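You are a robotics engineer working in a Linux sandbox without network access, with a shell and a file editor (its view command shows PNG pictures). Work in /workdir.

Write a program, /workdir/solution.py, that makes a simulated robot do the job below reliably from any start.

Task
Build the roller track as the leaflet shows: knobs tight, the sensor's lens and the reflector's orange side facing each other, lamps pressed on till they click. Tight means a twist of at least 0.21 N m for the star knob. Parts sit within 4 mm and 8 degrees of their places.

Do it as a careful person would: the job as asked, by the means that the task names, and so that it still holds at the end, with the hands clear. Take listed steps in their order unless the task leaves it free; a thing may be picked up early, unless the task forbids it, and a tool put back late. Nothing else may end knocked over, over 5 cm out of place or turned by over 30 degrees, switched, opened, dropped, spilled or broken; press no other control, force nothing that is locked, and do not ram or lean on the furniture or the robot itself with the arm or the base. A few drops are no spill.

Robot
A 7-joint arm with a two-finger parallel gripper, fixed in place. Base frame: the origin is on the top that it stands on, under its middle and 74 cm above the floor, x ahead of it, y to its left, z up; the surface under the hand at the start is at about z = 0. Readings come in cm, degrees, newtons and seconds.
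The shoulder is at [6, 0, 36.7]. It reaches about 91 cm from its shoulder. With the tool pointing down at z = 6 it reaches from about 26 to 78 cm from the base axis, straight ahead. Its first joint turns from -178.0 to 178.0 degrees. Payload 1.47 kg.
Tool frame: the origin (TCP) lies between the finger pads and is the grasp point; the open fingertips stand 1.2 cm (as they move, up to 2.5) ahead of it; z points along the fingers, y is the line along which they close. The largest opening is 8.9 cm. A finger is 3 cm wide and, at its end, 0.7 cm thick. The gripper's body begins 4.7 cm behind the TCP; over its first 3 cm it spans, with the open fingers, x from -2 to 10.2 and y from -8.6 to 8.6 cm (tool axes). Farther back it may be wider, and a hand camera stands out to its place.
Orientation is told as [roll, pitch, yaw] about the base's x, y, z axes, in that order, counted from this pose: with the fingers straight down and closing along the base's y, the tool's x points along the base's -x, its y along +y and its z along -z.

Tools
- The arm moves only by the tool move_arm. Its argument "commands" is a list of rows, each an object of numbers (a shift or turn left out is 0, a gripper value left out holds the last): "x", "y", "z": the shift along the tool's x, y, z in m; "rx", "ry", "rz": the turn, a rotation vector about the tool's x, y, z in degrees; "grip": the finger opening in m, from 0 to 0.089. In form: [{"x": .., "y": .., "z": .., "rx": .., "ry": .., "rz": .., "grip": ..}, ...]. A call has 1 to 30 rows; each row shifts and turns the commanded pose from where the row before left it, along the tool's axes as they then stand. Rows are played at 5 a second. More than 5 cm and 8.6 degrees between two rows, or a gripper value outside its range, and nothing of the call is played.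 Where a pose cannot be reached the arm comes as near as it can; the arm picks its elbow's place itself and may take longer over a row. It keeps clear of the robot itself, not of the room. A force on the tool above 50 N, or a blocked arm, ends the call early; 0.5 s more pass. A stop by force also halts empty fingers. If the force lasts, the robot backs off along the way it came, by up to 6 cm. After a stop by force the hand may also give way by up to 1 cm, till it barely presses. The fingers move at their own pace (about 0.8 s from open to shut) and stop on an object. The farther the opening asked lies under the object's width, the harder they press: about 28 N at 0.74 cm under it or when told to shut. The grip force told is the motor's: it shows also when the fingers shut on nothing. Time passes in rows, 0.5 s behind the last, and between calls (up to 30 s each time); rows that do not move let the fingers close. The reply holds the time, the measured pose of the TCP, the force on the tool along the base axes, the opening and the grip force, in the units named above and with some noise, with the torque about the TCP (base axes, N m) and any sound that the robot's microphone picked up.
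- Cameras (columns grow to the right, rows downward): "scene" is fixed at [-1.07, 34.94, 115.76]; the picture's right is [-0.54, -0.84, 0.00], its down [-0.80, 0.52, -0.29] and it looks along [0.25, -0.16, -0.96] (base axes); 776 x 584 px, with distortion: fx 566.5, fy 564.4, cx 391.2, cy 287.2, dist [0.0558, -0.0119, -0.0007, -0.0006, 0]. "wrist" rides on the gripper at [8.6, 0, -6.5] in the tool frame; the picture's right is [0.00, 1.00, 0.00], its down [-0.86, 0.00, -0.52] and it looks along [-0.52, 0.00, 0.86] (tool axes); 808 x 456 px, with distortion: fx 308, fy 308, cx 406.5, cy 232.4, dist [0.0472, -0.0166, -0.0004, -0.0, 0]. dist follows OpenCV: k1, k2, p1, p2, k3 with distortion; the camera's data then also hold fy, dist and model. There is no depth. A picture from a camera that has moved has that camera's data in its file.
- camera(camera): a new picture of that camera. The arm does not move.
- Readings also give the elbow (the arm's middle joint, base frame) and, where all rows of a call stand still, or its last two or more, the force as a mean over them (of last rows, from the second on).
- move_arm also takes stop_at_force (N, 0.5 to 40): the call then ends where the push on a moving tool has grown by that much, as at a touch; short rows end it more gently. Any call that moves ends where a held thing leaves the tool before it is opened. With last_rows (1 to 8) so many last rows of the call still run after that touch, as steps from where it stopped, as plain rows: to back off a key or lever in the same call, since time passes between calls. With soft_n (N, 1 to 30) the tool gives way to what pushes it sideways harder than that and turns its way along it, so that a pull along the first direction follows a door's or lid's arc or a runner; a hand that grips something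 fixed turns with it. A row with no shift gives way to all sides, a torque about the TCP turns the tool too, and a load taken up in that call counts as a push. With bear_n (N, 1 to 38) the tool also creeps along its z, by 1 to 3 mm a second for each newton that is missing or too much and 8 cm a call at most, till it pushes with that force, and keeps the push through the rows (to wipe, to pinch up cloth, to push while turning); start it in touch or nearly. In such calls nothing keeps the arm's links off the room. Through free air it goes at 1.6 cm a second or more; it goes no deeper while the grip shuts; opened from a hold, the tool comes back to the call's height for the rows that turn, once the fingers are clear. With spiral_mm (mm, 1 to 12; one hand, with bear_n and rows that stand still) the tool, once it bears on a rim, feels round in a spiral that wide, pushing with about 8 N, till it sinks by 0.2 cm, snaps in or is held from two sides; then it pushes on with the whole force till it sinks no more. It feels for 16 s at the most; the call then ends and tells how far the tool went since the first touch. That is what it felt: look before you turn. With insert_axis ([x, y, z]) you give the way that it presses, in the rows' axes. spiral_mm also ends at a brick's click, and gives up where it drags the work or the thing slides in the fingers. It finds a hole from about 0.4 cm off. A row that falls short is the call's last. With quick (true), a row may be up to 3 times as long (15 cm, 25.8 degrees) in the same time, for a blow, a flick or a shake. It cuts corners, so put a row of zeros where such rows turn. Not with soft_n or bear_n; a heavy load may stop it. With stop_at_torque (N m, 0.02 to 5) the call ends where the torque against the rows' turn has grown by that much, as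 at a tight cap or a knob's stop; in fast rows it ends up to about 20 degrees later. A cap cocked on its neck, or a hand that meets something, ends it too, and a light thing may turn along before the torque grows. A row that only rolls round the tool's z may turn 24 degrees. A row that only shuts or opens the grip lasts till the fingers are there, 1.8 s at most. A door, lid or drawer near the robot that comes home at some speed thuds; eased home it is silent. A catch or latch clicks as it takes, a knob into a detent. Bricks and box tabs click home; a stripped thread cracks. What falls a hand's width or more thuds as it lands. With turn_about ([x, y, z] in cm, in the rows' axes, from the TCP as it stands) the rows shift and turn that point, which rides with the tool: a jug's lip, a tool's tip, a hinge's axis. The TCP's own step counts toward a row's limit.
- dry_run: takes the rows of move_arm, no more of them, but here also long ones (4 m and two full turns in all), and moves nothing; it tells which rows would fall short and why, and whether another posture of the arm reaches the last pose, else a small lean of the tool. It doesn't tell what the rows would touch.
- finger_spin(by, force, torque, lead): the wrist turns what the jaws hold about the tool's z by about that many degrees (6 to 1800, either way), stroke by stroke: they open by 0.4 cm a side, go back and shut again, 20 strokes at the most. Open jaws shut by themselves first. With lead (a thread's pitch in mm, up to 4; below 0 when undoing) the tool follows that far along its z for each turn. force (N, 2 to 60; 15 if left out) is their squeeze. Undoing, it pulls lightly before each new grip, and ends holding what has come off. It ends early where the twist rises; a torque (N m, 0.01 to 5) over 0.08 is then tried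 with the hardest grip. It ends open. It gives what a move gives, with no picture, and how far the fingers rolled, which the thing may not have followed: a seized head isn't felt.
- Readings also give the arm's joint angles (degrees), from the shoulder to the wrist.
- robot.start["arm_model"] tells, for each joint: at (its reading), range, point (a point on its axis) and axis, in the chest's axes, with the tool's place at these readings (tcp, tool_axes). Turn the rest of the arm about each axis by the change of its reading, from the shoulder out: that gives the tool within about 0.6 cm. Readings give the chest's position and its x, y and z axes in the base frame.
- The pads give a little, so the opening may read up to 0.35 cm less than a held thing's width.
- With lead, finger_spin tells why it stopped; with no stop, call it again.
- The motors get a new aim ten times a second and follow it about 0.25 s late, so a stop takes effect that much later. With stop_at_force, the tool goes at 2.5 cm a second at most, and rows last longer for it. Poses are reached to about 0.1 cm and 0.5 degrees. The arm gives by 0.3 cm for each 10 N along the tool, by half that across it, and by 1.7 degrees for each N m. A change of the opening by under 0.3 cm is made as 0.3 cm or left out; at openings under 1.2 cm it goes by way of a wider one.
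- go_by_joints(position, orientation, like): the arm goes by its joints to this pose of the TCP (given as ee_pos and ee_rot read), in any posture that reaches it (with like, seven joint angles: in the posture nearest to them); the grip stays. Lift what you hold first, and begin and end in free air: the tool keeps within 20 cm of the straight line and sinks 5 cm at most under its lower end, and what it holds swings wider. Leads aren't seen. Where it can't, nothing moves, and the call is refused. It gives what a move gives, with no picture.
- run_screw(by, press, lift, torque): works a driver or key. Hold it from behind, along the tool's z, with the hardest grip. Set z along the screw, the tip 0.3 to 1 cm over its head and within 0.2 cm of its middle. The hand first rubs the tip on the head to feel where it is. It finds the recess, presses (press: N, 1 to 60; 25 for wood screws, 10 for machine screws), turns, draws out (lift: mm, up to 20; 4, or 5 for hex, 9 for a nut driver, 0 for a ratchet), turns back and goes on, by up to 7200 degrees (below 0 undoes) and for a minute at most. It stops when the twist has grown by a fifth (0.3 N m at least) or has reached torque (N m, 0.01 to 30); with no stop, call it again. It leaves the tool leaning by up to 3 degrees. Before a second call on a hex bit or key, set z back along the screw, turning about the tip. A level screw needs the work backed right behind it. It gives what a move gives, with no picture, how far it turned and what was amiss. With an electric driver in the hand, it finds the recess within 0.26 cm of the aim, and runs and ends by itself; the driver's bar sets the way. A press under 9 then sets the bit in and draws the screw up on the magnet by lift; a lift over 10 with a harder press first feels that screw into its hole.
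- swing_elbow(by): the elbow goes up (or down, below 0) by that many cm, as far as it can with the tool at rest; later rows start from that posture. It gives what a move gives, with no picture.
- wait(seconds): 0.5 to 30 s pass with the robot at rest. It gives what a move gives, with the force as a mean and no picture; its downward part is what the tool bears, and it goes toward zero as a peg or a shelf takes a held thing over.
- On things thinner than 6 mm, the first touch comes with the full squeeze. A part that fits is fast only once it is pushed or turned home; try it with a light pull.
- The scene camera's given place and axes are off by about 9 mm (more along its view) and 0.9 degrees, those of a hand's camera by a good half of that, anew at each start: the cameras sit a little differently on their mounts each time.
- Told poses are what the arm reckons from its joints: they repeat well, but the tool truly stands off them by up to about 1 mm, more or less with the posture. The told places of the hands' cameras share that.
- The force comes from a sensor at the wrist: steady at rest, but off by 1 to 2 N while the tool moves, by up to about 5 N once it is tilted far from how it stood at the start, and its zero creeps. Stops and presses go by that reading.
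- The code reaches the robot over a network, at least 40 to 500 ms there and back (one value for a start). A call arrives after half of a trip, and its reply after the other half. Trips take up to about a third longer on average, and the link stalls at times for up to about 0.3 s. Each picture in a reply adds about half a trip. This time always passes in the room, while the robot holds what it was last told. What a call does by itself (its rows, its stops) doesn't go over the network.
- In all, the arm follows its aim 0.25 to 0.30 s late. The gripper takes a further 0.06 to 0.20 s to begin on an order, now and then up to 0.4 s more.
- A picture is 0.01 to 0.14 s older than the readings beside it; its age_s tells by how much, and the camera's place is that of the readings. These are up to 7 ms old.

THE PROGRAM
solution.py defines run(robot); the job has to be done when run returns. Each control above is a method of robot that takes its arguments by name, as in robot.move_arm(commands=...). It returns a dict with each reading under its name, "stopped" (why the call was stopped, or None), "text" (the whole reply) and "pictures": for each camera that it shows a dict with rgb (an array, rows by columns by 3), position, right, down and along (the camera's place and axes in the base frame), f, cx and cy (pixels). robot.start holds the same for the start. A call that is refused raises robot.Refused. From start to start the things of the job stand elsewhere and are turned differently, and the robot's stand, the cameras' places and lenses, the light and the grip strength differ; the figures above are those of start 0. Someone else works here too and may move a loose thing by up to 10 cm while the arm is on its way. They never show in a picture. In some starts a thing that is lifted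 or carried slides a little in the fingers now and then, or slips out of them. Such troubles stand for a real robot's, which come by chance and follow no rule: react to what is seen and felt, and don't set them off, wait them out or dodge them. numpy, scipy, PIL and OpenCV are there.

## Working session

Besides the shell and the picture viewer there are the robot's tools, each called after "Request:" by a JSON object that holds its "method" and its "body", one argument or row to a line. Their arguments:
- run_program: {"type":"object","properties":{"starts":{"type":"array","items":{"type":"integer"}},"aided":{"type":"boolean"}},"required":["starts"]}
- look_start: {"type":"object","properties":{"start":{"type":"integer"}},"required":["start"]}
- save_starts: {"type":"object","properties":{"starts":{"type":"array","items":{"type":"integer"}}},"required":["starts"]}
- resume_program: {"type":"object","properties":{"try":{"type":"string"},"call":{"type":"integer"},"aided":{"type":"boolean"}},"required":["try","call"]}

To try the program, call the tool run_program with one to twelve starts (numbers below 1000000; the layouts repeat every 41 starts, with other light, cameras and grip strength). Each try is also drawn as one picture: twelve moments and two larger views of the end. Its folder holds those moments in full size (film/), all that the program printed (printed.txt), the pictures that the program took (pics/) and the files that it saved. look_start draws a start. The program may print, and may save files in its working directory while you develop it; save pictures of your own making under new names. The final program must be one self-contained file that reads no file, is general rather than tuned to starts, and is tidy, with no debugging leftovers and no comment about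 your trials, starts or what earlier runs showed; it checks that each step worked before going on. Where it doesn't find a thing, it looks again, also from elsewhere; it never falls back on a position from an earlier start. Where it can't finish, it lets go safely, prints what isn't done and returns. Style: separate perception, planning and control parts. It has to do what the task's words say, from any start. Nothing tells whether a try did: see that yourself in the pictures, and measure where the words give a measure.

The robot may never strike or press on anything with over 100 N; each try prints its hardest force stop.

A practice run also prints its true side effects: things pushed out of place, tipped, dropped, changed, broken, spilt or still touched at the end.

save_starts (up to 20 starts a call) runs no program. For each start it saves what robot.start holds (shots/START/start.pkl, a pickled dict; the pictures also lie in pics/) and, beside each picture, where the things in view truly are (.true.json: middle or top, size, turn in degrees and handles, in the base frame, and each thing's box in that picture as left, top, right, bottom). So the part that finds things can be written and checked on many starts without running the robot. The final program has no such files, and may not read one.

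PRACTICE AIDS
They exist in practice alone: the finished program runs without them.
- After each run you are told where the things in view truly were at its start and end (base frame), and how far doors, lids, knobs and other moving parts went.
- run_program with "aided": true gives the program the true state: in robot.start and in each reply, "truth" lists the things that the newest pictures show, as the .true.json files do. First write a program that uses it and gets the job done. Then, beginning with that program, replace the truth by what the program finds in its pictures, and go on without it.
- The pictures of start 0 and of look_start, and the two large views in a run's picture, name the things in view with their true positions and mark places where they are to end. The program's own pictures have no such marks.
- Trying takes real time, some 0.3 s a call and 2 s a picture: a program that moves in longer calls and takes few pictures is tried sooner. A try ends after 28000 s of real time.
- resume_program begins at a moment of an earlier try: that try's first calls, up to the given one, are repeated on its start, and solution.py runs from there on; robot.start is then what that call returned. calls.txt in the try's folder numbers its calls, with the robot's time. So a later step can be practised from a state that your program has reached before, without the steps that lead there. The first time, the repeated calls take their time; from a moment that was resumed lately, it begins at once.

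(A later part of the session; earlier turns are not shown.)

```bash
cd /workdir && cat src/a_head.py src/b_geometry.py src/c_shapes.py
```

```text
"""Builds the roller track that the leaflet shows.

Parts of this file: geometry and the shapes of the kit; perception (pictures to poses);
planning (grips, views and free paths); control (the arm); the job itself.
Lengths are in cm. A pose is a 4 x 4 matrix in the robot's base frame.
"""
import collections
import contextlib
import functools
import itertools
import re

import cv2
import numpy as np
from scipy import ndimage
from scipy.sparse.csgraph import dijkstra
from scipy.spatial.transform import Rotation


# ======================================================================================
# Geometry
# ======================================================================================

X, Y, Z = np.eye(3)


def unit(v):
    return v / (np.linalg.norm(v, axis=-1, keepdims=True) + 1e-12)


def spin(axis, degrees):
    """Rotation matrices about coordinate axis 0, 1 or 2."""
    angle = np.radians(degrees)
    i, j = (axis + 1) % 3, (axis + 2) % 3
    matrix = np.zeros(np.shape(angle) + (3, 3))
    matrix[..., axis, axis] = 1
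    matrix[..., i, i] = matrix[..., j, j] = np.cos(angle)
    matrix[..., j, i] = np.sin(angle)
    matrix[..., i, j] = -np.sin(angle)
    return matrix


def pose(position=(0, 0, 0), rotation=np.eye(3)):
    matrix = np.eye(4)
    matrix[:3, :3], matrix[:3, 3] = rotation, position
    return matrix


def turned(axis, degrees):
    return pose(rotation=spin(axis, degrees))


def flat_pose(x, y, yaw, z=0.0):
    return pose((x, y, z), spin(2, yaw))


def inverse(matrix):
    return pose(-matrix[:3, :3].T @ matrix[:3, 3], matrix[:3, :3].T)


def apply(matrix, points):
    return np.asarray(points, float) @ matrix[:3, :3].T + matrix[:3, 3]


def shifted(matrix, by):
    return pose(matrix[:3, 3] + by, matrix[:3, :3])


def nudged(matrix, step):
    """The pose shifted by step[:3] and turned about its origin by the vector step[3:] (rad)."""
    return pose(matrix[:3, 3] + step[:3], Rotation.from_rotvec(step[3:]).as_matrix() @ matrix[:3, :3])


def difference(a, b):
    """The step that nudges pose a into pose b."""
    return np.r_[b[:3, 3] - a[:3, 3], Rotation.from_matrix(b[:3, :3] @ a[:3, :3].T).as_rotvec()]


def apart(a, b):
    """Distance (cm) and angle (degrees) between two poses."""
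    step = difference(a, b)
    return np.linalg.norm(step[:3]), np.degrees(np.linalg.norm(step[3:]))


def between(a, b, shift=1.0, angle=5.0):
    """Poses on the straight way from a (left out) to b, at most shift and angle apart."""
    step = difference(a, b)
    far, turn = apart(a, b)
    count = int(max(1, np.ceil(far / shift), np.ceil(turn / angle)))
    return [nudged(a, step * (i + 1) / count) for i in range(count)]


def angle_between(a, b):
    return np.degrees(np.arccos(np.clip(unit(a) @ unit(b), -1, 1)))


def heading(v):
    return np.degrees(np.arctan2(v[1], v[0]))


def wrapped(degrees):
    return (degrees + 180) % 360 - 180


def aligning(a, b):
    """The smallest rotation that takes direction a to direction b."""
    axis = np.cross(a, b)
    return Rotation.from_rotvec(unit(axis) * np.arctan2(np.linalg.norm(axis), a @ b)).as_matrix()


class Solid:
    """A union of painted boxes and cylinders; a cylinder's axis is its own z."""

    def __init__(self, round_, centre, axes, half, paint):
        self.round, self.centre, self.axes, self.half, self.paint = round_, centre, axes, half, paint

    def fields(self):
        return self.round, self.centre, self.axes, self.half, self.paint

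    def __len__(self):
        return len(self.round)

    def __add__(self, other):
        return union([self, other])

    def __getitem__(self, which):
        return Solid(*(field[which] for field in self.fields()))

    def at(self, matrix):
        return Solid(self.round, apply(matrix, self.centre), matrix[:3, :3] @ self.axes, self.half, self.paint)

    def bounds(self):
        """Lower and upper corners of a box along the axes around each piece."""
        boxy = np.einsum('nij,nj->ni', np.abs(self.axes), self.half)
        along = np.abs(self.axes[:, :, 2])
        rounded = along * self.half[:, 2:] + np.sqrt(np.clip(1 - along ** 2, 0, 1)) * self.half[:, :1]
        reach = np.where(self.round[:, None], rounded, boxy)
        return self.centre - reach, self.centre + reach

    def distance(self, points, limit=3.0):
        """Signed distance of each point from the surface, capped at limit (one or one a point)."""
        flat = points.reshape(-1, 3)
        result = np.broadcast_to(limit, points.shape[:-1]).astype(float).ravel()
        low, high = self.bounds
        margin = result.max()
        close = ((low - margin < flat.max(0)) & (high + margin > flat.min(0))).all(1)
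        for i in np.nonzero(close)[0]:
            near = np.nonzero(((flat > low[i] - margin) & (flat < high[i] + margin)).all(1))[0]
            local = np.abs((flat[near] - self.centre[i]) @ self.axes[i])
            if self.round[i]:
                out = np.c_[np.hypot(local[:, 0], local[:, 1]), local[:, 2]] - self.half[i, 1:]
            else:
                out = local - self.half[i]
            gap = np.sqrt((np.maximum(out, 0) ** 2).sum(1)) + np.minimum(out.max(1), 0)
            result[near] = np.minimum(result[near], gap)
        return result.reshape(points.shape[:-1])

    def cast(self, eye, rays):
        """Where unit rays from eye first hit: depth (inf if not), piece (-1 if not), normal."""
        depth, piece, normal = np.full(len(rays), np.inf), np.full(len(rays), -1), np.zeros_like(rays)
        offset = self.centre - eye
        reach = (self.half ** 2).sum(1)
        span = (offset ** 2).sum(1)
        along = offset @ rays.T
        i, k = np.nonzero((span < reach)[:, None] | ((along > 0) & ((span - reach)[:, None] < along ** 2)))
        if not len(i):
            return depth, piece, normal
        start = -np.einsum('ni,nij->nj', offset, self.axes)[i]
        way = np.einsum('ni,nij->nj', rays[k], self.axes[i])
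        way[np.abs(way) < 1e-9] = 1e-9
        middle, spread = -start / way, self.half[i] / np.abs(way)
        enter, leave = middle - spread, middle + spread
        tube = self.round[i]
        a = (way[tube, :2] ** 2).sum(1)
        b = (start[tube, :2] * way[tube, :2]).sum(1) / a
        root = b * b - ((start[tube, :2] ** 2).sum(1) - self.half[i[tube], 0] ** 2) / a
        root = np.sign(root) * np.sqrt(np.abs(root))
        enter[tube, :2], leave[tube, :2] = (-b - root)[:, None], (-b + root)[:, None]
        first = enter.max(1)
        hits = np.nonzero((first < leave.min(1)) & (first > 0))[0]
        hits = hits[np.argsort(first[hits], kind='stable')]
        hits = hits[np.unique(k[hits], return_index=True)[1]]
        face = enter[hits].argmax(1)
        local = -np.eye(3)[face] * np.sign(way[hits])
        side = tube[hits] & (face < 2)
        local[side] = unit((start[hits] + first[hits, None] * way[hits])[side] * (1, 1, 0))
        depth[k[hits]], piece[k[hits]] = first[hits], i[hits]
        normal[k[hits]] = np.einsum('nij,nj->ni', self.axes[i[hits]], local)
        return depth, piece, normal

    def outline(self, eye, spacing):
        """Points and tangents on all edges, and on the cylinders' flanks as seen from eye."""
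        points, tangents = [], []
        for tube, centre, axes, half in zip(self.round, self.centre, self.axes, self.half):
            if tube:
                count = int(max(8, 2 * np.pi * half[0] / spacing))
                ring = spin(2, np.arange(count) * 360 / count)
                local = [ring[:, :, 0] * half[0] + end * half[2] * Z for end in (-1, 1)]
                way = [ring[:, :, 1]] * 2
                seen_from = (eye - centre) @ axes
                spread = np.degrees(np.arccos(min(1, half[0] / (np.hypot(*seen_from[:2]) + 1e-9))))
                steps = spaced(half[2], spacing)[:, None] * Z
                for side in (-1, 1):
                    local.append(spin(2, heading(seen_from) + side * spread)[:, 0] * half[0] + steps)
                    way.append(np.broadcast_to(Z, steps.shape))
            else:
                local, way = [], []
                for axis in range(3):
                    steps = spaced(half[axis], spacing)[:, None] * np.eye(3)[axis]
                    corners = np.roll([(0, 1, 1), (0, 1, -1), (0, -1, 1), (0, -1, -1)], axis, 1) * half
                    local.append((corners[:, None] + steps).reshape(-1, 3))
                    way.append(np.broadcast_to(np.eye(3)[axis], local[-1].shape))
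            points.append(np.concatenate(local) @ axes.T + centre)
            tangents.append(np.concatenate(way) @ axes.T)
        return np.concatenate(points), np.concatenate(tangents)

    def skin(self, spacing):
        """Points on the outer surface, with their normals and paints."""
        points, normals, paints = [], [], []
        for tube, centre, axes, half, paint in zip(*self.fields()):
            local, out = [], []
            steps = [np.linspace(-h, h, int(np.ceil(2 * h / spacing)) + 1) for h in half]
            if tube:
                count = int(max(8, 2 * np.pi * half[0] / spacing))
                ring = spin(2, np.arange(count) * 360 / count)[:, :, 0]
                local.append((ring * half[0] + steps[2][:, None, None] * Z).reshape(-1, 3))
                out.append(np.tile(ring, (len(steps[2]), 1)))
            for axis in ((2,) if tube else range(3)):
                for side in (-1, 1):
                    grid = [[side * half[i]] if i == axis else steps[i] for i in range(3)]
                    face = np.stack(np.meshgrid(*grid), -1).reshape(-1, 3)
                    local.append(face[np.hypot(face[:, 0], face[:, 1]) < half[0]] if tube else face)
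                    out.append(np.broadcast_to(side * np.eye(3)[axis], local[-1].shape))
            points.append(np.concatenate(local) @ axes.T + centre)
            normals.append(np.concatenate(out) @ axes.T)
            paints.append(np.full(len(points[-1]), paint))
        points, normals, paints = map(np.concatenate, (points, normals, paints))
        outer = self.distance(points + 0.02 * normals) > 0.01
        return points[outer], normals[outer], paints[outer]


def spaced(half, spacing):
    count = int(max(1, round(2 * half / spacing)))
    return ((np.arange(count) + 0.5) / count * 2 - 1) * half


def union(solids):
    return Solid(*(np.concatenate(field) for field in zip(*(solid.fields() for solid in solids))))


def box(xs, ys, zs, paint):
    ends = np.array([xs, ys, zs], float)
    half = np.abs(ends[:, 1] - ends[:, 0]) / 2
    return Solid(np.array([False]), ends.mean(1)[None], np.eye(3)[None], half[None], np.array([paint]))


def rod(radius, zs, paint, at=(0, 0)):
    centre = np.array([[at[0], at[1], np.mean(zs)]], float)
    half = np.array([[radius, radius, abs(zs[1] - zs[0]) / 2]])
    return Solid(np.array([True]), centre, np.eye(3)[None], half, np.array([paint]))


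def around(middle, half):
    return middle - half, middle + half


# ======================================================================================
# The shapes of the kit, its holders and the hand
# ======================================================================================

BLUE, CYAN, YELLOW, ORANGE, RED, GREEN, WOOD, PAPER, BLACK, WHITE, METAL, PLAIN, BRIGHT, SHINY = range(14)

# The frame's x points to the lamp's side, its y from the end stop to the first roller.
FRAME_TOP = 6.2
ROLLER_SLOTS = 17.85 - 4.6 * np.arange(8)
STOP_SLOT = -18.52
STUDS = [(x, y) for x in (10.0, -10.0) for y in (15.2, -11.8)]
STUD_TOP = 7.3
SOCKET_X, SOCKET_Y = 12.55, -3.95
POST, POST_SEAT = (13.7, 6.0), 11.2
RAIL_PLATE = 0.3
RACK_SLOTS = 4.18 * np.arange(8) - 16.0
RACK_STOP, RACK_FLOOR, RACK_AXLE = 16.7, 0.8, 2.4
BOARD_TOP = 1.2
PEGS = [(-12.0 + 7.5 * i, 3.0) for i in range(4)]
HOLDERS = [(-11.5, -3.0), (-4.5, -3.0)]
LAMP_HEIGHT = 3.5
KNOB_TORQUE, KNOB_LEAD = 0.3, 1.25
WIDE = 8.9


def socket_shape(x, y, zs, paint):
    walls = []
    for side in (-1, 1):
        walls.append(box((x + side * 0.58, x + side * 1.25), around(y, 1.25), zs, paint))
        walls.append(box(around(x, 0.58), (y + side * 0.58, y + side * 1.25), zs, paint))
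    return union(walls)


def frame_shape():
    pieces = []
    cuts = [-20.45, *around(STOP_SLOT, 0.28)]
    cuts += [edge for slot in ROLLER_SLOTS[::-1] for edge in around(slot, 0.6)] + [20.45]
    length = around(0, 20.45)
    for side in (-1, 1):
        strip = (7.8 * side, 9.0 * side)
        pieces += [box(strip, cuts[i:i + 2], (5.0, FRAME_TOP), BLUE) for i in range(0, len(cuts), 2)]
        pieces += [box(strip, (cuts[2], 20.45), (3.7, 5.0), BLUE), box(strip, cuts[:2], (3.0, 5.0), BLUE),
                   box(strip, (cuts[2], -17.0), (3.0, 3.7), BLUE), box(strip, (-20.45, -17.0), (2.5, 3.0), BLUE),
                   box((9.0 * side, 11.3 * side), length, (4.2, FRAME_TOP), BLUE),
                   box((9.0 * side, 9.8 * side), length, (0.3, 4.2), BLUE),
                   box((9.0 * side, 12.0 * side), length, (0.0, 0.3), BLUE),
                   socket_shape(SOCKET_X * side, SOCKET_Y, (3.7, FRAME_TOP), BLUE)]
    pieces += [box((-9.0, 9.0), around(y, 0.97), (0.0, 2.15), METAL) for y in (-15.0, 0.0, 15.0)]
    pieces += [rod(0.3, (FRAME_TOP, STUD_TOP), METAL, stud) for stud in STUDS]
    pieces += [box((11.3, 15.6), around(POST[1], 2.0), (5.2, FRAME_TOP), BLUE),
               rod(0.75, (FRAME_TOP, 10.2), BLACK, POST), rod(1.86, (10.2, POST_SEAT), BLACK, POST),
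               rod(0.9, (POST_SEAT, POST_SEAT + 0.65), BLACK, POST)]
    return union(pieces)


def rack_shape():
    cuts = [-18.0] + [edge for slot in RACK_SLOTS for edge in around(slot, 0.55)] + [RACK_STOP - 0.4]
    pieces = [box((-18.0, 18.1), (-9.45, 9.45), (0, RACK_FLOOR), WOOD)]
    for side in (-1, 1):
        wall = (7.65 * side, 9.45 * side)
        pieces += [box(cuts[i:i + 2], wall, (2.1, 3.0), WOOD) for i in range(0, len(cuts), 2)]
        pieces += [box((cuts[0], cuts[-1]), wall, (RACK_FLOOR, 2.1), WOOD),
                   box((15.3, cuts[-1]), (4.9 * side, 7.65 * side), (RACK_FLOOR, 3.0), WOOD),
                   box((17.1, 18.1), (4.9 * side, 9.45 * side), (RACK_FLOOR, 3.0), WOOD)]
    return union(pieces)


def board_shape():
    pieces = [box((-15.0, 15.0), (-5.5, 5.5), (0, BOARD_TOP), WOOD)]
    pieces += [rod(0.27, (BOARD_TOP, 2.1), WOOD, peg) for peg in PEGS]
    pieces += [socket_shape(x, y, (BOARD_TOP, 2.8), WOOD) for x, y in HOLDERS]
    return union(pieces)


def roller_shape(paint):
    return union([rod(1.25, (-7.15, 7.15), paint), rod(0.3, (-8.8, 8.8), METAL),
                  rod(1.22, (7.15, 7.3), BLACK), rod(1.22, (-7.3, -7.15), BLACK)])


def stop_shape():
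    stripes = (-3.5, -2.45, -1.05, 1.05, 2.45, 3.5)
    return union([box((-0.2, 0.2), (-8.8, 8.8), stripes[i:i + 2], WHITE if i % 2 else RED) for i in range(5)])


def rail_shape():
    """The origin lies on the underside, midway between the holes; the wall is on the +x side."""
    holes = [rod(0.5, (-0.01, RAIL_PLATE + 0.01), PLAIN, (0, y)) for y in (-13.5, 13.5)]
    return union([box((-1.25, 1.95), (-18.7, 18.7), (0, RAIL_PLATE), YELLOW),
                  box((1.95, 2.25), (-18.7, 18.7), (0, 2.37), YELLOW), *holes])


def hand_tip(opening):
    """How far the fingertips stand ahead of the TCP."""
    return np.sqrt(5.5 ** 2 - (opening / 2 - 0.9) ** 2) - 3.0


def finger_shapes(opening, grow=0.0):
    """Each finger is a stair of blocks: half width, reach out from the pad's face, and distance behind the tip."""
    tip = hand_tip(opening)
    stair = ((1.55, 0, 0.65, 0, 4.0), (0.95, 0.65, 1.2, 0.8, 4.0), (1.4, 0.2, 1.65, 3.3, 7.0), (1.1, 1.65, 2.3, 4.3, 8.5),
             (1.1, 2.3, 3.0, 4.95, 8.5), (1.1, 3.0, 4.8, 5.6, 8.5))
    return union([box(around(0, half + grow), (side * (opening / 2 + near - grow), side * (opening / 2 + far + grow)),
                      (tip - end, tip - start + grow), BLACK) for half, near, far, start, end in stair for side in (-1, 1)])


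PALM = union([box((-2.0, 2.8), (-5.2, 5.2), (-7.7, -4.7), BLACK), box((-3.75, 3.75), (-5.2, 5.2), (-16.0, -7.7), WHITE),
              box((-5.8, -3.3), (-2.5, 2.5), (-12.0, -8.0), BLACK), box((7.2, 10.9), (-1.4, 1.4), (-10.0, -6.3), BLACK),
              box((3.75, 9.0), (-1.4, 1.4), (-16.0, -9.0), BLACK), box((-1.5, 1.5), (-6.5, -3.8), (-18.0, -15.0), BLACK),
              rod(4.0, (-25.0, -16.0), WHITE)])
FRAME, RACK, BOARD = frame_shape(), rack_shape(), board_shape()
PEDESTAL = union([box((-15.0, 13.9), (-13.1, 21.3), (6.7, 10.1), BLACK), rod(13.0, (0.0, 6.7), BLACK),
                  rod(4.0, (10.1, 120.0), BLACK, (-11.0, 17.0))])
LEAFLET = (box((0.0, 0.3), (-21.0, 21.0), (0.0, 30.2), PAPER).at(pose((0, 0, 0.3), spin(1, 30)))
           + box((0.5, 17.0), (-21.0, 21.0), (0.0, 0.4), BLACK))
BENCH = np.array([42.0, 60.0])
WALL = box((41.5, 60.0), (-150.0, 150.0), (0.0, 200.0), PLAIN)


class Kind:
    """A kind of part: its shape, the ways it can rest, and the paints by which it is spotted.

    A round part turns into itself about its own z; a long one has a bar (half width, half length,
    heights of its middle) by which it is spotted, and lies along y in its rests. A mark is the paint
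    that tells its front.
    """

    def __init__(self, name, count, shape, cues, rests, round_=False, bar=None, mark=None):
        self.name, self.count, self.shape, self.cues = name, count, shape, cues
        self.round, self.bar, self.mark = round_, bar, mark
        low, high = shape.bounds
        self.middle, self.size = (low.min(0) + high.max(0)) / 2, high.max(0) - low.min(0)
        self.points, self.normals, self.paints = shape.skin(0.9 if bar else 0.55)
        core = np.r_[self.points, self.points - 0.6 * self.normals, self.points - 1.2 * self.normals]
        depths = -shape.distance(core)
        self.core, self.depths = core[depths > -0.02], depths[depths > -0.02]
        self.rests = [self.resting(rotation) for rotation in rests]

    def resting(self, rotation):
        """The pose with these axes whose middle lies over the origin and whose foot is on the ground."""
        middle = rotation @ self.middle
        return pose((-middle[0], -middle[1], -self.foot(pose(rotation=rotation))), rotation)

    def foot(self, place):
        return self.shape.at(place).bounds[0][:, 2].min()


def head_on_stem(*head):
    return union([box(around(0, 0.48), around(0, 0.48), (0, 4.85), METAL), *head])


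def lamp_shape(paint, top):
    return union([rod(1.86, (0, 0.8), BLACK), rod(1.84, (0.8, LAMP_HEIGHT), paint), top])


UPRIGHT, LYING, UPSIDE_DOWN = np.eye(3), spin(0, 90), spin(0, 180)
ON_A_SIDE = [LYING @ spin(2, turn) for turn in (0, 90, 180, 270)]

STEEL_ROLLER = Kind('steel roller', 6, roller_shape(METAL), [SHINY], [LYING], True, (1.25, 7.3, (1.25, 2.4, 4.5, 7.0)))
BRAKE_ROLLER = Kind('brake roller', 2, roller_shape(ORANGE), [ORANGE], [LYING], True, (1.25, 7.2, (1.25, 2.4, 4.5, 7.0)))
END_STOP = Kind('end stop', 1, stop_shape(), [RED], [UPRIGHT, spin(1, 90)], bar=(0.6, 8.8, (0.4, 4.3, 7.0)))
RAIL = Kind('guide rail', 2, rail_shape(), [YELLOW], [UPRIGHT, spin(1, 90), spin(1, 212)], bar=(1.7, 18.7, (0.8, 4.0, 7.5)))
KNOB = Kind('star knob', 4, rod(0.81, (0, 2.58), BLACK) + rod(1.48, (2.58, 3.87), BLACK), [BLACK],
            [UPRIGHT, LYING, UPSIDE_DOWN], True)
SENSOR = Kind('sensor', 1, head_on_stem(box(around(0, 1.06), around(0, 0.98), (4.85, 8.0), CYAN),
                                        rod(0.6, (1.06, 1.2), RED).at(pose((0, 0, 6.4), spin(1, 90)))),
              [CYAN], [UPRIGHT, *ON_A_SIDE, UPSIDE_DOWN], mark=RED)
REFLECTOR = Kind('reflector', 1, head_on_stem(box(around(0, 0.57), around(0, 1.58), (4.85, 8.0), WHITE),
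                                              box((0.57, 0.61), around(0, 1.4), (5.02, 7.82), ORANGE)),
                 [BRIGHT, ORANGE], [UPRIGHT, *ON_A_SIDE, UPSIDE_DOWN], mark=ORANGE)
GREEN_LAMP = Kind('green lamp', 1, lamp_shape(GREEN, rod(0.9, (LAMP_HEIGHT, LAMP_HEIGHT + 0.6), BLACK)), [GREEN],
                  [UPRIGHT, LYING, UPSIDE_DOWN], True)
RED_LAMP = Kind('red lamp', 1, lamp_shape(RED, rod(1.86, (LAMP_HEIGHT, LAMP_HEIGHT + 0.15), BLACK)), [RED],
                [UPRIGHT, LYING, UPSIDE_DOWN], True)
KINDS = [RAIL, BRAKE_ROLLER, END_STOP, STEEL_ROLLER, GREEN_LAMP, SENSOR, RED_LAMP, REFLECTOR, KNOB]


class Step:
    """A step of the leaflet: where a part goes in the frame's axes, and how it is fixed there.

    The part first meets the frame entry cm above its place; the hand may lean by so many degrees.
    """

    def __init__(self, name, kind, position, rotation, entry, lean, fixing='laid'):
        self.name, self.kind, self.place = name, kind, pose(position, rotation)
        self.entry, self.lean, self.fixing = entry, lean, fixing


def leaflet_steps():
    steps = [Step(f'roller {i + 1}', STEEL_ROLLER if i < 6 else BRAKE_ROLLER, (0, y, 5.3), spin(1, 90), 1.2, 42)
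             for i, y in enumerate(ROLLER_SLOTS)]
    steps.append(Step('end stop', END_STOP, (0, STOP_SLOT, 6.5), spin(2, 90), 3.2, 42))
    steps += [Step(f'{side} guide rail', RAIL, (x, 1.7, FRAME_TOP), spin(2, turn), 1.1, 42)
              for side, x, turn in (('far', 10, 180), ('near', -10, 0))]
    steps += [Step(f'star knob {i + 1}', KNOB, (x, y, FRAME_TOP + RAIL_PLATE), UPRIGHT, 0.8, 1, 'screwed')
              for i, (x, y) in enumerate(STUDS)]
    return steps + [Step('reflector', REFLECTOR, (SOCKET_X, SOCKET_Y, 4.2), spin(2, 180), 2.0, 42),
                    Step('sensor', SENSOR, (-SOCKET_X, SOCKET_Y, 4.2), UPRIGHT, 2.0, 42),
                    Step('green lamp', GREEN_LAMP, (*POST, POST_SEAT), UPRIGHT, 0.65, 1, 'clicked'),
                    Step('red lamp', RED_LAMP, (*POST, POST_SEAT + LAMP_HEIGHT + 0.1), UPRIGHT, 0.6, 1, 'clicked')]


STEPS = leaflet_steps()
TRACK = union([step.kind.shape.at(step.place) for step in STEPS])
```

```bash
cd /workdir && cat src/g_kinematics.py src/h_routes.py
```

```text
# ======================================================================================
# Planning: the arm's postures
# ======================================================================================

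SHOULDER = np.array([6.0, 0.0, 36.7])
UPPER_ARM, FOREARM, HAND = np.array([[5.25, 0, 29.3], [-7.75, 0, 34.25], [-7.6, 0, 24.68]])
JOINT_RANGE = np.array([[-175, 175], [-116, 118], [-175, 175], [-3, 181], [-175, 175], [-95, 178], [-175, 175]])
FLANGE = np.diag([-1.0, -1.0, 1.0])
DOWN = np.diag([-1.0, 1.0, -1.0])
HAND_BALLS = np.array([[0, 0, 0, 3], [0, -3.5, -7, 3.5], [0, 3.5, -7, 3.5], [0, 0, -13, 5], [0, 0, -19, 4],
                       [0, 0, -25, 4], [9, 0, -8.3, 2.6]])


def limbs(joints):
    """Elbow, wrist, TCP, and the axes of the forearm and of the tool, for joint angles."""
    q = np.moveaxis(joints, -1, 0)
    upper = spin(2, q[0]) @ spin(1, q[1]) @ spin(2, q[2])
    fore = upper @ spin(1, q[3])
    hand = fore @ spin(2, q[4]) @ spin(1, q[5])
    elbow = SHOULDER + upper @ UPPER_ARM
    wrist = elbow + fore @ FOREARM
    return elbow, wrist, wrist + hand @ HAND, fore, hand @ spin(2, q[6]) @ FLANGE


def tool_at(joints):
    _, _, tcp, _, axes = limbs(joints)
    return pose(tcp, axes)


def postures(tool):
    """All joint angles that reach a pose, in steps of the last joint."""
    last = np.arange(-174.0, 175.0, 2.0)
    hand = tool[:3, :3] @ FLANGE @ spin(2, -last)
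    span = tool[:3, 3] - hand @ HAND - SHOULDER
    line = unit(span)
    upper_length, fore_length = np.linalg.norm(UPPER_ARM), np.linalg.norm(FOREARM)
    cosine = ((span ** 2).sum(1) - upper_length ** 2 - fore_length ** 2) / (2 * upper_length * fore_length)
    bend = np.degrees(np.arccos(np.clip(cosine, -1, 1)) + np.arctan2(*UPPER_ARM[::2]) - np.arctan2(*FOREARM[::2]))
    flat = UPPER_ARM + spin(1, bend) @ FOREARM
    lean = np.degrees(np.arctan2(flat[:, 0], flat[:, 2]))
    along = (line * hand[:, :, 1]).sum(1)
    across = hand[:, :, 1] - along[:, None] * line
    share = -along / (np.tan(np.radians(bend - lean)) * np.linalg.norm(across, axis=1) + 1e-9)
    valid = (np.abs(cosine) < 0.985) & (np.abs(share) <= 1)
    last, hand, line, bend, lean, across, share = (a[valid] for a in (last, hand, line, bend, lean, unit(across), share))
    found = []
    for side in (1, -1):
        out = share[:, None] * across + side * np.sqrt(1 - share ** 2)[:, None] * np.cross(line, across)
        upper = np.stack([out, np.cross(line, out), line], 2) @ spin(1, -lean)
        wrist = np.swapaxes(upper @ spin(1, bend), 1, 2) @ hand
        for flip in (1, -1):
            angles = np.degrees([np.arctan2(flip * upper[:, 1, 2], flip * upper[:, 0, 2]),
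                                 flip * np.arccos(np.clip(upper[:, 2, 2], -1, 1)),
                                 np.arctan2(flip * upper[:, 2, 1], -flip * upper[:, 2, 0]),
                                 np.arctan2(-wrist[:, 0, 1], wrist[:, 1, 1]),
                                 np.arctan2(-wrist[:, 2, 0], wrist[:, 2, 2])])
            found.append(np.c_[angles[:3].T, bend, angles[3:].T, last])
    found = np.concatenate(found)
    return found[joint_room(found).min(1) > 3]


def to_segment(points, a, b):
    along = np.clip(((points - a) * (b - a)).sum(-1) / ((b - a) ** 2).sum(-1), 0, 1)
    return np.linalg.norm(points - a - along[..., None] * (b - a), axis=-1)


def carried(joints, points):
    """Where points given in the tool's axes are, in each posture."""
    _, _, tcp, _, axes = limbs(joints)
    return tcp[..., None, :] + points @ np.swapaxes(axes, -1, -2)


def trunk_gap(joints, points=HAND_BALLS[:, :3], radii=HAND_BALLS[:, 3]):
    """How far balls that ride on the tool stay from the arm's column, shoulder and upper arm."""
    ends = (SHOULDER * (1, 1, 0), SHOULDER + 7.5 * spin(2, joints[..., 0])[..., None, :, 1], limbs(joints)[0][..., None, :])
    centres = carried(joints, points)
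    return np.min([(to_segment(centres, SHOULDER, end) - radii).min(-1) for end in ends], 0) - 5.4


def joint_room(joints):
    return np.minimum(joints - JOINT_RANGE[:, 0], JOINT_RANGE[:, 1] - joints)


def possible(joints):
    return (joint_room(joints).min(-1) > 2.5) & (trunk_gap(joints) > 1.8)


def strain(joints):
    """How awkward postures are: elbow aside or behind, limbs twisted, joints near their limits, hand near the trunk."""
    elbow, wrist = limbs(joints)[:2]
    line = unit(wrist - SHOULDER)
    aside = unit(np.cross(Z, line))
    swing = np.degrees(np.arctan2(((elbow - SHOULDER) * aside).sum(-1),
                                  ((elbow - SHOULDER) * np.cross(line, aside)).sum(-1)))
    return ((swing / 25) ** 2 + (np.clip(25 - joint_room(joints), 0, None) ** 2).sum(-1) / 200
            + (joints[..., 2] / 90) ** 2 + (joints[..., 4] / 110) ** 2 + np.clip(-elbow[..., 0] / 8, 0, None) ** 2
            + np.clip(2.5 - trunk_gap(joints) / 2.5, 0, None) ** 2)


def posture(tool, near=None):
    """The easiest posture for a pose (close to near, if given) and its strain; None if there is none."""
    options = postures(tool)
    options = options[possible(options)]
    if not len(options):
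        return None, np.inf
    effort = strain(options)
    best = np.argmin(effort + (0 if near is None else ((options - near) ** 2).sum(1) / 60 ** 2))
    return options[best], effort[best]


def easy_postures(tool, count=3):
    """A few unlike postures for a pose with their strains, the easiest first."""
    options = postures(tool)
    options = options[possible(options)] if len(options) else options
    efforts, found = strain(options) if len(options) else np.zeros(0), []
    while len(options) and len(found) < count:
        found.append((options[efforts.argmin()], efforts.min()))
        unlike = np.abs(options - found[-1][0]).max(1) > 35
        options, efforts = options[unlike], efforts[unlike]
    return found


def slide(joints, path):
    """The postures that the arm passes when rows lead it along poses; None if it would fall short."""
    passed = [joints]
    for before, after in zip([tool_at(joints)] + path, path):
        for tool in between(before, after, 1.5, 5.0):
            for _ in range(4):
                _, _, tcp, _, axes = limbs(joints + np.r_[np.zeros((1, 7)), 0.1 * np.eye(7)])
                turn = np.r_[axes[1:], tool[None, :3, :3]] @ axes[0].T
                steps = np.c_[np.r_[tcp[1:], tool[None, :3, 3]] - tcp[0],
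                              10 * (turn[:, (2, 0, 1), (1, 2, 0)] - turn[:, (1, 2, 0), (2, 0, 1)])]
                slopes = steps[:7].T * 10
                joints = joints + slopes.T @ np.linalg.solve(slopes @ slopes.T + 1e-4 * np.eye(6), steps[7])
                if np.linalg.norm(steps[7]) < 0.2:
                    break
            else:
                return None
            passed.append(joints)
    passed = np.array(passed)
    return passed if possible(passed[1:]).all() else None


def pointing(yaw, tilt=0.0, roll=0.0):
    """Tool axes with the camera on the side of yaw; tilt swings the fingers toward that side."""
    return spin(2, yaw + 180) @ spin(1, tilt) @ spin(0, roll) @ DOWN


# ======================================================================================
# Planning: free room, and routes through it
# ======================================================================================

PALM_SKIN = PALM.skin(1.6)[0]
NO_POINTS = np.zeros((0, 3))


@functools.lru_cache(maxsize=None)
def finger_skin(opening, spacing):
    fingers = finger_shapes(opening)
    pads = np.abs(fingers.centre[:, 2] - hand_tip(opening)) < 3
    return np.r_[fingers[pads].skin(spacing)[0], fingers[~pads].skin(2 * spacing)[0]]


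def along(path, shift=0.8):
    """All poses on the straight ways from each pose of a path to the next."""
    return path[:1] + [step for before, after in zip(path, path[1:]) for step in between(before, after, shift)]


class Room:
    """The free room between the table and the obstacles on it."""

    def __init__(self, obstacles):
        self.obstacles = obstacles

    def gaps(self, points, limit=2.0):
        return np.minimum(self.obstacles.distance(points, limit), points[..., 2] + 0.25)

    def swept(self, poses, points, limit=2.0):
        """For each pose, the least gap left by points that ride on it."""
        poses = np.array(poses)
        return self.gaps(poses[:, None, :3, 3] + points @ np.swapaxes(poses[:, :3, :3], 1, 2), limit).min(1)

    def hand_gap(self, poses, opening):
        """The least gap of the fingers; the palm has to keep farther off."""
        gap = self.swept(poses, finger_skin(round(opening, 1), 0.5), 1.0).min()
        return gap if gap < 0 else min(gap, self.swept(poses[::2] + poses[-1:], PALM_SKIN).min() - 0.7)

    def limb_gaps(self, joints):
        elbow, wrist = limbs(joints)[:2]
        balls = [wrist + share * (elbow - wrist) for share in np.linspace(0, 1, 6)] + [carried(joints, -25 * Z[None])[:, 0]]
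        return self.gaps(np.stack(balls, 1), 12.0).min(1) - 6.5

    def leeway(self, joints, opening, load):
        """For each posture: the least gap to the things about, and to the arm itself."""
        own = np.minimum(trunk_gap(joints), trunk_gap(joints, load, 1.0) if len(load) else np.inf)
        points = carried(joints, np.r_[finger_skin(round(opening, 1), 1.2), PALM_SKIN[::3], load])
        return np.minimum(self.gaps(points, 3.0).min(1), self.limb_gaps(joints)), own

    def route(self, start, goal, opening, load=NO_POINTS):
        """Postures that lead from start to goal on straight joint lines, as low as is safe; None if none are found."""
        ends = np.array([start, goal])
        end_gaps, end_own = self.leeway(ends, opening, load)

        def free(joints):
            """Near its ends a route may be tighter than elsewhere."""
            gaps, own = self.leeway(joints, opening, load)
            away = np.linalg.norm(limbs(joints)[2][:, None] - limbs(ends)[2], axis=2)
            return ((gaps >= np.minimum(2.5, (end_gaps - 0.4 + 0.15 * away).min(1)))
                    & (own >= min(2.5, end_own.min() - 0.3)))

        @functools.lru_cache(maxsize=None)
        def passable(i, j):
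            line = np.linspace(nodes[i], nodes[j], int(np.abs(nodes[i] - nodes[j]).max() / 2) + 2)
            return free(line[::5]).all() and free(line).all()

        nodes, chance = ends, np.random.default_rng(0)
        for attempt in range(5):
            lengths = leg_lengths(nodes)
            for _ in range(250):
                before, path = dijkstra(lengths, indices=0, return_predecessors=True)[1], [1]
                while path[0] > 0:
                    path.insert(0, before[path[0]])
                if path[0] < 0:
                    break
                blocked = next((leg for leg in zip(path, path[1:]) if not passable(*sorted(leg))), None)
                if blocked is None:
                    return list(nodes[path[1:]])
                lengths[blocked] = lengths[blocked[::-1]] = np.inf
            more = waypoints(start, goal) if attempt == 0 else (
                nodes[chance.integers(len(nodes), size=(60, 2))].mean(1) + chance.normal(0, 22, (60, 7)))
            nodes = np.r_[nodes, more[possible(more) & free(more)]]
        return None


def leg_lengths(nodes):
    """The cost of going from each posture to each other: the tool's way, the joints' turn and a stop."""
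    tcp, middle = limbs(nodes)[2], limbs((nodes[:, None] + nodes) / 2)[2]
    way = np.linalg.norm(middle - tcp, axis=2)
    return way + way.T + np.abs(nodes[:, None] - nodes).max(2) / 8 + 6


def waypoints(start, goal):
    """Postures above the ends of a route, drawn in or let out, and between them."""
    found = []
    for joints, height, pull in itertools.product((start, goal), (14, 20, 27, 36), (0, 0.6)):
        tool = tool_at(joints)
        out = tool[:3, 3] * (1, 1, 0)
        near = posture(shifted(tool, Z * max(3, height - tool[2, 3]) + pull * (44 * unit(out) - out)), joints)[0]
        found.append(joints if near is None else near)
    found = np.array(found)
    return np.r_[found, (found[:8] + found[8:]) / 2]


def hops(start, corners):
    """Splits a route so that no hop bends far from the straight line."""
    stops = []
    for a, b in zip([start] + corners, corners):
        for count in range(1, 9):
            line = np.linspace(a, b, 2 * count + 1)
            tcp = limbs(line)[2]
            if np.linalg.norm(tcp[1::2] - (tcp[:-1:2] + tcp[2::2]) / 2, axis=1).max() < 7 and np.abs(b - a).max() < 125 * count:
                break
        if np.abs(b - a).max() > 0.5:
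            stops += list(line[2::2])
    return stops


def survey_poses(frame, turn=0):
    """Poses from which the hand's camera sees the whole bench."""
    for azimuth, far in zip((100, 80, 60, 42, 22, 8, -10, -28, -45, -62, -80, -100), itertools.cycle((False, True))):
        yaw = heading(frame[:3, 0]) + azimuth + turn
        yield pose(spin(2, yaw) @ X * (56 if far else 40) + 38 * Z, pointing(yaw, 28 if far else 16))


def calibration_poses(frame):
    """Poses over the frame that differ by a roll of the last joint alone."""
    spot = apply(frame, (4, 0, 25))
    joints = posture(pose(spot, pointing(heading(spot - SHOULDER))))[0]
    return [np.r_[joints[:6], roll] for roll in (-135, -45, 45, 135)]


def viewing_postures(spot, seat, room, start, turn=0):
    """Postures from which the hand's camera sees a spot from above and from all sides that it can."""
    outward, found = heading(spot - SHOULDER) + turn, []
    sides = [[(outward + side + more, tilt) for more, tilt in ((0, 0), (-25, 0), (25, 0), (0, 12))] for side in (-80, 0, 80)]
    above = [(outward + more, tilt) for tilt in (31, 18) for more in (0, -50, 50)]
    behind = [(outward + more, tilt) for tilt in (58, 48) for more in (0, -30, 30)]
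    for choices in [above, *sides, behind]:
        for distance, (yaw, tilt) in itertools.product((25, 32, 40), choices):
            axes = pointing(yaw, tilt)
            tool = pose(spot - axes @ (seat[:3, 3] + seat[:3, 2] * distance), axes)
            if room.swept([tool], np.r_[finger_skin(WIDE, 1.2), PALM_SKIN], 4.0)[0] > 3.5:
                joints, effort = posture(tool, found[-1] if found else start)
                if effort < 12 and room.limb_gaps(joints[None])[0] > 3:
                    found.append(joints)
                    break
    return found
```

```bash
cd /workdir && cat src/i_grips.py src/k_arm.py
```

```text
# ======================================================================================
# Planning: grips, and the stations where parts are taken and left
# ======================================================================================

Grip = collections.namedtuple('Grip', 'tool point width cost')
Station = collections.namedtuple('Station', 'cost place tool opening empty loaded empty_joints loaded_joints')
Move = collections.namedtuple('Move', 'part grip pick drop step')

HOVER = 9.0
LEAST_GAP, AMPLE_GAP = 0.05, 0.45
SLIGHT_TILTS, ALL_TILTS = (0, -12, 12, -25, 25, -40, 40), range(-180, 180, 10)
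# Where on the pads the pinched point may lie (the tool's x and z), and the cost of that.
PAD_SPOTS = [(0, 1.0, 0), (0, 1.75, 0.3), (-0.8, 1.75, 0.7), (0.8, 1.75, 0.7), (-1.2, 2.15, 3), (1.2, 2.15, 3)]
PALM_CORNERS = np.array([(x, y, z) for y in (-1, 1) for x, y, z in
                         ((10.9, 1.4 * y, -6.3), (10.9, 1.4 * y, -10), (2.8, 5.2 * y, -4.7), (-2, 5.2 * y, -4.7))])


def pinches(kind):
    """Where a part can be pinched: point, closing line, way of the fingers, width and cost."""
    if kind in (STEEL_ROLLER, BRAKE_ROLLER):
        return [((0, 0, at), X, Y, 2.5, 0) for at in (0, -2, 2, -4, 4, -5.5, 5.5)]
    if kind is END_STOP:
        return [((0, at, 2.2), X, -Z, 0.4, 0) for at in (0, -2.5, 2.5)]
    if kind is RAIL:
        return [((2.1, at, height), X, -Z, 0.3, cost) for at in (0, -3, 3, -5.5, 5.5, -8, 8, -11, 11)
                for height, cost in ((1.4, 0), (1.8, 1.5))]
    if kind is KNOB:
        return [((0, 0, 3.25), X, -Z, 3.0, 0), ((0, 0, 1.1), X, -Z, 1.62, 1.5)]
    if kind in (SENSOR, REFLECTOR):
        return [(((kind.middle @ line) * line + 6.5 * Z), line, -Z, kind.size @ line, cost)
                for line, cost in ((Y, 0), (X, 0.5))] + [((0, 0, 3.2), line, -Z, 0.96, 3) for line in (X, Y)]
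    return [((0, 0, 2.2), X, -Z, 3.7, 0)]


@functools.lru_cache(maxsize=None)
def grips(kind):
    """All ways to hold a kind of part. A rail is best held off its middle, where the camera sees a hole."""
    found = []
    for (point, line, way, width, cost), side, tilt, (x, z, spot_cost) in itertools.product(
            pinches(kind), (1, -1), SLIGHT_TILTS if kind.bar else ALL_TILTS, PAD_SPOTS):
        axes = np.c_[np.cross(side * line, way), side * line, way] @ spin(1, tilt)
        tool = pose(point - axes @ (x, 0, z), axes)
        hand = np.r_[finger_skin(round(width + 0.15, 1), 0.5), PALM_SKIN]
        if (side > 0 or kind.bar or not kind.round) and kind.shape.distance(apply(tool, hand), 0.5).min() > 0:
            lever = (kind.middle - point) @ axes[:, 0] + (5.5 if kind is RAIL else 0)
            found.append(Grip(tool, np.array(point, float), width, cost + spot_cost + (lever / 2.8) ** 2 * bool(kind.bar)))
    return found


def suits(grip, step):
    """Whether a grip can do a step's fixing: turning and pressing need the tool on the part's axis."""
    if step.fixing == 'laid':
        return True
    return np.hypot(*grip.tool[:2, 3]) < 0.05 and (step.fixing == 'clicked' or grip.tool[2, 3] > 4.8)


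def like_poses(kind):
    """The turns that leave a part looking the same."""
    spins = [turned(2, turn) for turn in range(0, 360, 10 if kind.round else 180 if kind is END_STOP else 360)]
    return np.array(spins + [turn @ turned(0, 180) for turn in spins if kind.round and kind.bar])


def ways_out(kind, place, room):
    """Ways to lift a part clear, as lists of motions: straight up, else first a little up and aside."""
    points = apply(place, kind.points)
    slack = min(room.gaps(points).min(), 0) - 0.12
    up = [pose(height * Z) for height in np.arange(0.3, HOVER, 0.5)]
    if room.swept(up, points).min() > slack:
        return [[np.eye(4), pose(HOVER * Z)]]
    hub, length, chance = pose(apply(place, kind.middle)), kind.size.max(), np.random.default_rng(0)
    sidesteps = np.c_[chance.normal(0, 1, (4000, 2)) * chance.choice((1.5, 4, 0.4 * length), (4000, 1)),
                      chance.choice((0, 0, 8, 30), 4000) * chance.normal(0, 1, 4000), chance.choice((0.4, 1, 1.7, 2.4), 4000)]
    sidesteps = sidesteps[np.argsort(np.linalg.norm(sidesteps * (1, 1, length / 110, 1), axis=1))]
    found = []
    for batch in np.split(sidesteps, 40):
        ends = np.array([hub @ flat_pose(*sidestep) @ inverse(hub) for sidestep in batch])
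        for height in (0, 2, 4, 1, 3, 5, 7):
            ends = ends[room.swept(pose(height * Z) @ ends, points, 0.5) > 0.3] if len(ends) else ends
        for end in ends:
            way = [np.eye(4), pose(end[2, 3] * Z), end, shifted(end, HOVER * Z)]
            poses = [step @ inverse(hub) for step in along([motion @ hub for motion in way], 0.4)]
            if all(apart(end @ hub, other[2] @ hub)[0] > 1.5 for other in found) and room.swept(poses, points, 0.5).min() > slack:
                found.append(way)
        if len(found) >= 5:
            break
    return found[:5]


class Site:
    """One end of a move: the poses that the part may have there, and the room about them."""

    def __init__(self, kind, places, costs, obstacles, failures, ways=None, lean=62):
        alike = like_poses(kind)
        self.kind, self.room, self.failures, self.lean = kind, Room(obstacles), failures, lean
        self.places = (np.array(places)[:, None] @ alike).reshape(-1, 4, 4)
        self.costs = np.repeat(costs, len(alike))
        self.ways = [[np.eye(4), pose(HOVER * Z)]] if ways is None else ways

    def prospects(self, grip):
        """A lower bound on the cost of each pose with a grip; endless where the hand would meet the bench."""
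        tools = self.places @ grip.tool
        lean, roll = np.degrees([np.arccos(np.clip(-tools[:, 2, 2], -1, 1)), np.arcsin(np.clip(tools[:, 2, 1], -1, 1))])
        tips = [(x, y * (grip.width / 2 + 0.65), hand_tip(grip.width)) for x in (-1.55, 1.55) for y in (-1, 1)]
        above = [(tools[:, 2, :3] @ np.transpose(points)).min(1) + tools[:, 2, 3] for points in (tips, PALM_CORNERS)]
        costs = self.costs + (lean / 22) ** 2 + (roll / 20) ** 2 + 0.5 * (1 - (tools[:, :2, 0] * unit(tools[:, :2, 3])).sum(1))
        for failure in self.failures:
            costs = costs + 4 * ((np.linalg.norm(tools[:, :3, 3] - failure[:3, 3], axis=1) < 1.5)
                                 & ((tools[:, :3, :3] * failure[:3, :3]).sum((1, 2)) > 2.9))
        return np.where((lean < self.lean) & (above[0] > 0.1) & (above[1] > 0.8), costs, np.inf)

    def best_station(self, grip, bound=np.inf):
        prospects, best = self.prospects(grip), None
        for i in np.argsort(prospects)[:60]:
            if not prospects[i] + 1.0 < bound:
                break
            station = self.station(self.places[i], grip, prospects[i], bound)
            if station:
                best, bound = station, station.cost
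        return best

    def station(self, place, grip, cost, bound):
        tool = place @ grip.tool
        if self.room.hand_gap([tool], grip.width) < LEAST_GAP:
            return None
        options = [(joints, effort / 3) for joints, effort in easy_postures(tool) if cost + effort / 3 < bound]
        if not options:
            return None
        gap, opening, empty = self.empty_way(place, tool, grip.width)
        ways = ([motion @ tool for motion in way] for way in self.ways if gap > LEAST_GAP)
        loaded = next((way for way in ways if self.room.hand_gap(along(way), grip.width) > LEAST_GAP), None)
        cost += (max(AMPLE_GAP - gap, 0) / 0.17) ** 2
        for joints, effort in options:
            if loaded and cost + effort < bound:
                passed = [slide(joints, way[1:]) for way in (empty, loaded)]
                if all(postures_ is not None and self.room.limb_gaps(postures_).min() > 1 for postures_ in passed):
                    return Station(cost + effort, place, tool, opening, empty, loaded, passed[0][-1], passed[1][-1])
        return None

    def empty_way(self, place, tool, width):
        """The roomiest way for the open hand away from a part: its least gap, the opening and the poses."""
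        room, back = Room(self.room.obstacles + self.kind.shape.at(place)), -tool[:3, 2]
        ways = [[back * HOVER]] if back[2] > 0.999 else [[back * HOVER], [Z * HOVER], [back * 3.5, back * 3.5 + Z * 7]]
        best = (-np.inf, None, None)
        for opening in sorted({max(width + spare, 1.4) for spare in (1.8, 1.2, 0.75)}, reverse=True):
            there = min(room.hand_gap([tool], opening), AMPLE_GAP)
            for way in ways:
                if there > max(best[0], LEAST_GAP) + 0.02:
                    path = [tool] + [shifted(tool, by) for by in way]
                    if room.hand_gap(path[-1:], opening) < 0.95:
                        path.append(shifted(path[-1], 5 * Z))
                    gap = min(room.hand_gap(along(path), opening), AMPLE_GAP)
                    best = (gap, opening, path) if gap > best[0] else best
        return best


class Planner:
    """Chooses the next move toward a step: the fitting itself, a regrip on the bench, or making room."""

    def __init__(self, scene):
        self.scene = scene
        self.failures = []

    def source(self, part, *without, extra=None):
        obstacles = self.scene.obstacles(part, *without)
        obstacles = obstacles if extra is None else obstacles + extra
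        return Site(part.kind, [part.pose], [0.0], obstacles, self.failures, ways_out(part.kind, part.pose, Room(obstacles)))

    def destination(self, part, step, *without):
        return Site(step.kind, [self.scene.frame @ step.place], [0.0], self.scene.obstacles(part, *without), self.failures,
                    lean=step.lean)

    def parking(self, part, rests):
        """A site on the bare bench, in easy reach and well away from other things."""
        kind, frame = part.kind, self.scene.frame
        obstacles = self.scene.obstacles(part)
        cells = np.array([(x, y, 0) for x in np.arange(-36.0, 30, 4) for y in np.arange(-52.0, 53, 4)])
        places = np.array([frame @ flat_pose(x, y, yaw) @ rest for (x, y, _), rest in itertools.product(cells, rests)
                           for yaw in range(0, 360, 360 if kind.round and abs(rest[2, 2]) > 0.9 else 30)])
        costs = (((np.linalg.norm(places[:, :2, 3], axis=1) - 48) / 11) ** 2
                 + np.linalg.norm(places[:, :3, 3] - part.middle(), axis=1) / 25
                 + (not kind.bar) * np.maximum((places[:, :2, 2] * unit(places[:, :2, 3])).sum(1), 0))
        points = places[:, None, :3, 3] + kind.points[::len(kind.points) // 24] @ np.swapaxes(places[:, :3, :3], 1, 2)
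        free = np.minimum((obstacles + TRACK.at(frame)).distance(points, 9.0).min(1),
                          2 * (BENCH - np.abs(apply(inverse(frame), points)[..., :2])).min((1, 2)) - 3)
        costs = np.where(free > 2.5, costs + (np.maximum(9 - free, 0) / 2.5) ** 2, np.inf)
        best = np.argsort(costs)[:6 if kind.round and len(rests) == 1 and not kind.bar else 70]
        return Site(kind, places[best], costs[best] - costs[best[0]], obstacles, self.failures)

    def transfer(self, part, source, target, step=None):
        """The cheapest move of a part between two sites, or None."""
        options = [(grip, source.prospects(grip).min()) for grip in grips(part.kind) if step is None or suits(grip, step)]
        options = [(grip, here, target.prospects(grip).min()) for grip, here in options if here < np.inf and source.ways]
        best, bound = None, np.inf
        for grip, here, there in sorted(options, key=lambda option: option[0].cost + option[1] + option[2]):
            if not grip.cost + here + there + 2.0 < bound:
                break
            pick = source.best_station(grip, bound - grip.cost - there)
            drop = pick and target.best_station(grip, bound - grip.cost - pick.cost)
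            if drop:
                best, bound = Move(part, grip, pick, drop, step), grip.cost + pick.cost + drop.cost
        return best

    def put_aside(self, part, source=None):
        """A move of a part to the bare bench: upright if it can be, else on its side, else as it is."""
        source, rests = source or self.source(part), part.kind.rests
        choices = [rests[:1]] if part.kind.bar else [rests[:1], rests[1:-1], rests[-1:]]
        return next(filter(None, (self.transfer(part, source, self.parking(part, choice)) for choice in choices)), None)

    def next_move(self, step):
        scene, goal = self.scene, apply(self.scene.frame, step.place[:3, 3])
        parts = sorted(scene.loose(step.kind), key=lambda part: np.linalg.norm(part.middle() - goal) - 10 * part.score
                       - 100 * (not step.kind.bar and part.pose[2, 2] > 0.9))
        sources = {}
        for part in parts:
            sources[part] = self.source(part)
            move = self.transfer(part, sources[part], self.destination(part, step), step)
            if move:
                return move
        moves = itertools.chain((self.put_aside(part, sources[part]) for part in parts),
                                (self.make_room(part) for part in parts))
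        return next(filter(None, moves), None)

    def make_room(self, part):
        """A move that takes a neighbour out of the way of a part that cannot be picked."""
        points = apply(part.pose, part.kind.points)
        gaps = {other: other.solid().distance(points, 12.0).min() for other in self.scene.loose() if other is not part}
        near = sorted((other for other in gaps if gaps[other] < 11), key=gaps.get)
        decisive = [other for other in near if self.put_aside(part, self.source(part, other))]
        return next(filter(None, map(self.put_aside, decisive or near)), None)

    def in_the_way(self, part):
        """Whether the growing track would cover a loose part or shut it in."""
        track, points = TRACK.at(self.scene.frame), apply(part.pose, part.kind.points)
        local = np.abs(apply(inverse(self.scene.frame), points)[:, :2])
        if (local < (9.0, 20.5)).all(1).mean() > 0.2 or track.distance(points).min() < 0.3:
            return True
        return (local < (19.0, 26.0)).all(1).any() and not self.put_aside(part, self.source(part, extra=track))

    def clearing_move(self):
        """A move that frees the frame of a loose part, if one is needed and can be made."""
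        for part in self.scene.loose():
            if not part.clear:
                move = self.in_the_way(part) and (self.put_aside(part) or self.make_room(part))
                if move:
                    return move
                part.clear = True
        return None

    def regrip(self, part, step):
        """A move that takes a part where it sits in the track, to fix it there."""
        site = Site(part.kind, [part.pose], [0.0], self.scene.obstacles(part), self.failures, [[np.eye(4)] * 2], step.lean)
        return self.transfer(part, site, site, step)

    def set_down(self, part, grip):
        """A move that puts a held part on the bare bench, or None."""
        stations = (self.parking(part, [rest]).best_station(grip) for rest in part.kind.rests)
        drop = next(filter(None, stations), None)
        return drop and Move(part, grip, None, drop, None)


# ======================================================================================
# Control: the arm, its fingers and its camera
# ======================================================================================

class Setback(Exception):
    """Something did not go as planned; the job looks again at the parts in doubt and goes on from what it sees."""

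    def __init__(self, what, doubtful=()):
        super().__init__(what)
        self.doubtful = list(doubtful)


class Arm:
    def __init__(self, robot):
        self.robot = robot
        self.camera = Camera()
        self.take(robot.start)
        self.seat = inverse(self.tool) @ View(self.picture(), self.camera).told

    def take(self, reply, aim=None):
        """Keeps a reply's readings. Rows count from the commanded pose, which aim keeps track of."""
        self.reply = reply
        self.tool = pose(reply['ee_pos'], Rotation.from_euler('xyz', reply['ee_rot'], degrees=True).as_matrix() @ DOWN)
        self.joints = np.array(reply['joint angles'], float)
        self.force = np.array(reply['wrist_force'], float)
        self.opening = reply['width']
        self.stopped = reply['stopped']
        far, turn = (np.inf, np.inf) if aim is None or self.stopped else apart(aim, self.tool)
        self.aim = nudged(aim, 0.2 * difference(aim, self.tool)) if far < 0.3 and turn < 1.2 else self.tool

    def rows(self, poses):
        rows = []
        for before, after in zip([self.aim] + poses, poses):
            step = inverse(before) @ after
            values = np.r_[step[:3, 3] / 100, Rotation.from_matrix(step[:3, :3]).as_rotvec(degrees=True)]
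            rows.append(dict(zip(('x', 'y', 'z', 'rx', 'ry', 'rz'), values.tolist())))
        return rows

    def follow(self, path, pace=4.5, **options):
        """Moves straight from pose to pose, pace cm a row at most; tells whether it arrived."""
        poses = []
        for before, after in zip([self.aim] + path, path):
            poses += between(before, after, pace, 8.0)
        for first in range(0, len(poses), 30):
            batch = poses[first:first + 30]
            far, turn = apart(self.aim, batch[0])
            if far > 4.95 or turn > 8.5:
                return False
            self.take(self.robot.move_arm(commands=self.rows(batch), **options), batch[-1])
            if self.stopped:
                return False
        far, turn = apart(self.tool, path[-1])
        return far < 0.5 and turn < 2.5

    def jump(self, tool, joints):
        """Goes by the joints to a pose; tells whether it arrived."""
        angles = Rotation.from_matrix(tool[:3, :3] @ DOWN).as_euler('xyz', degrees=True)
        try:
            self.take(self.robot.go_by_joints(position=tool[:3, 3].tolist(), orientation=angles.tolist(),
                                              like=joints.tolist()), tool)
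        except self.robot.Refused as refusal:
            self.refusal = str(refusal)
            return False
        return not self.stopped and apart(self.tool, tool)[0] < 1.0

    def grip(self, opening):
        self.take(self.robot.move_arm(commands=[{'grip': float(np.clip(opening, 0, WIDE)) / 100}]), self.aim)

    def picture(self):
        return self.robot.camera(camera='wrist')['pictures']['wrist']

    def look(self):
        view = View(self.picture(), self.camera, opening=self.opening)
        view.tool = view.told @ inverse(self.seat)
        return view

    def press(self, force, spiral):
        down = (-self.aim[2, :3]).tolist()
        self.take(self.robot.move_arm(commands=[{}, {}], bear_n=force, spiral_mm=spiral, insert_axis=down))

    def screw(self, by, torque, lead):
        """Turns what the fingers hold; tells whether the torque was reached."""
        self.take(self.robot.finger_spin(by=by, force=20, torque=torque, lead=lead))
        return 'rose to the torque' in self.reply['text']
```

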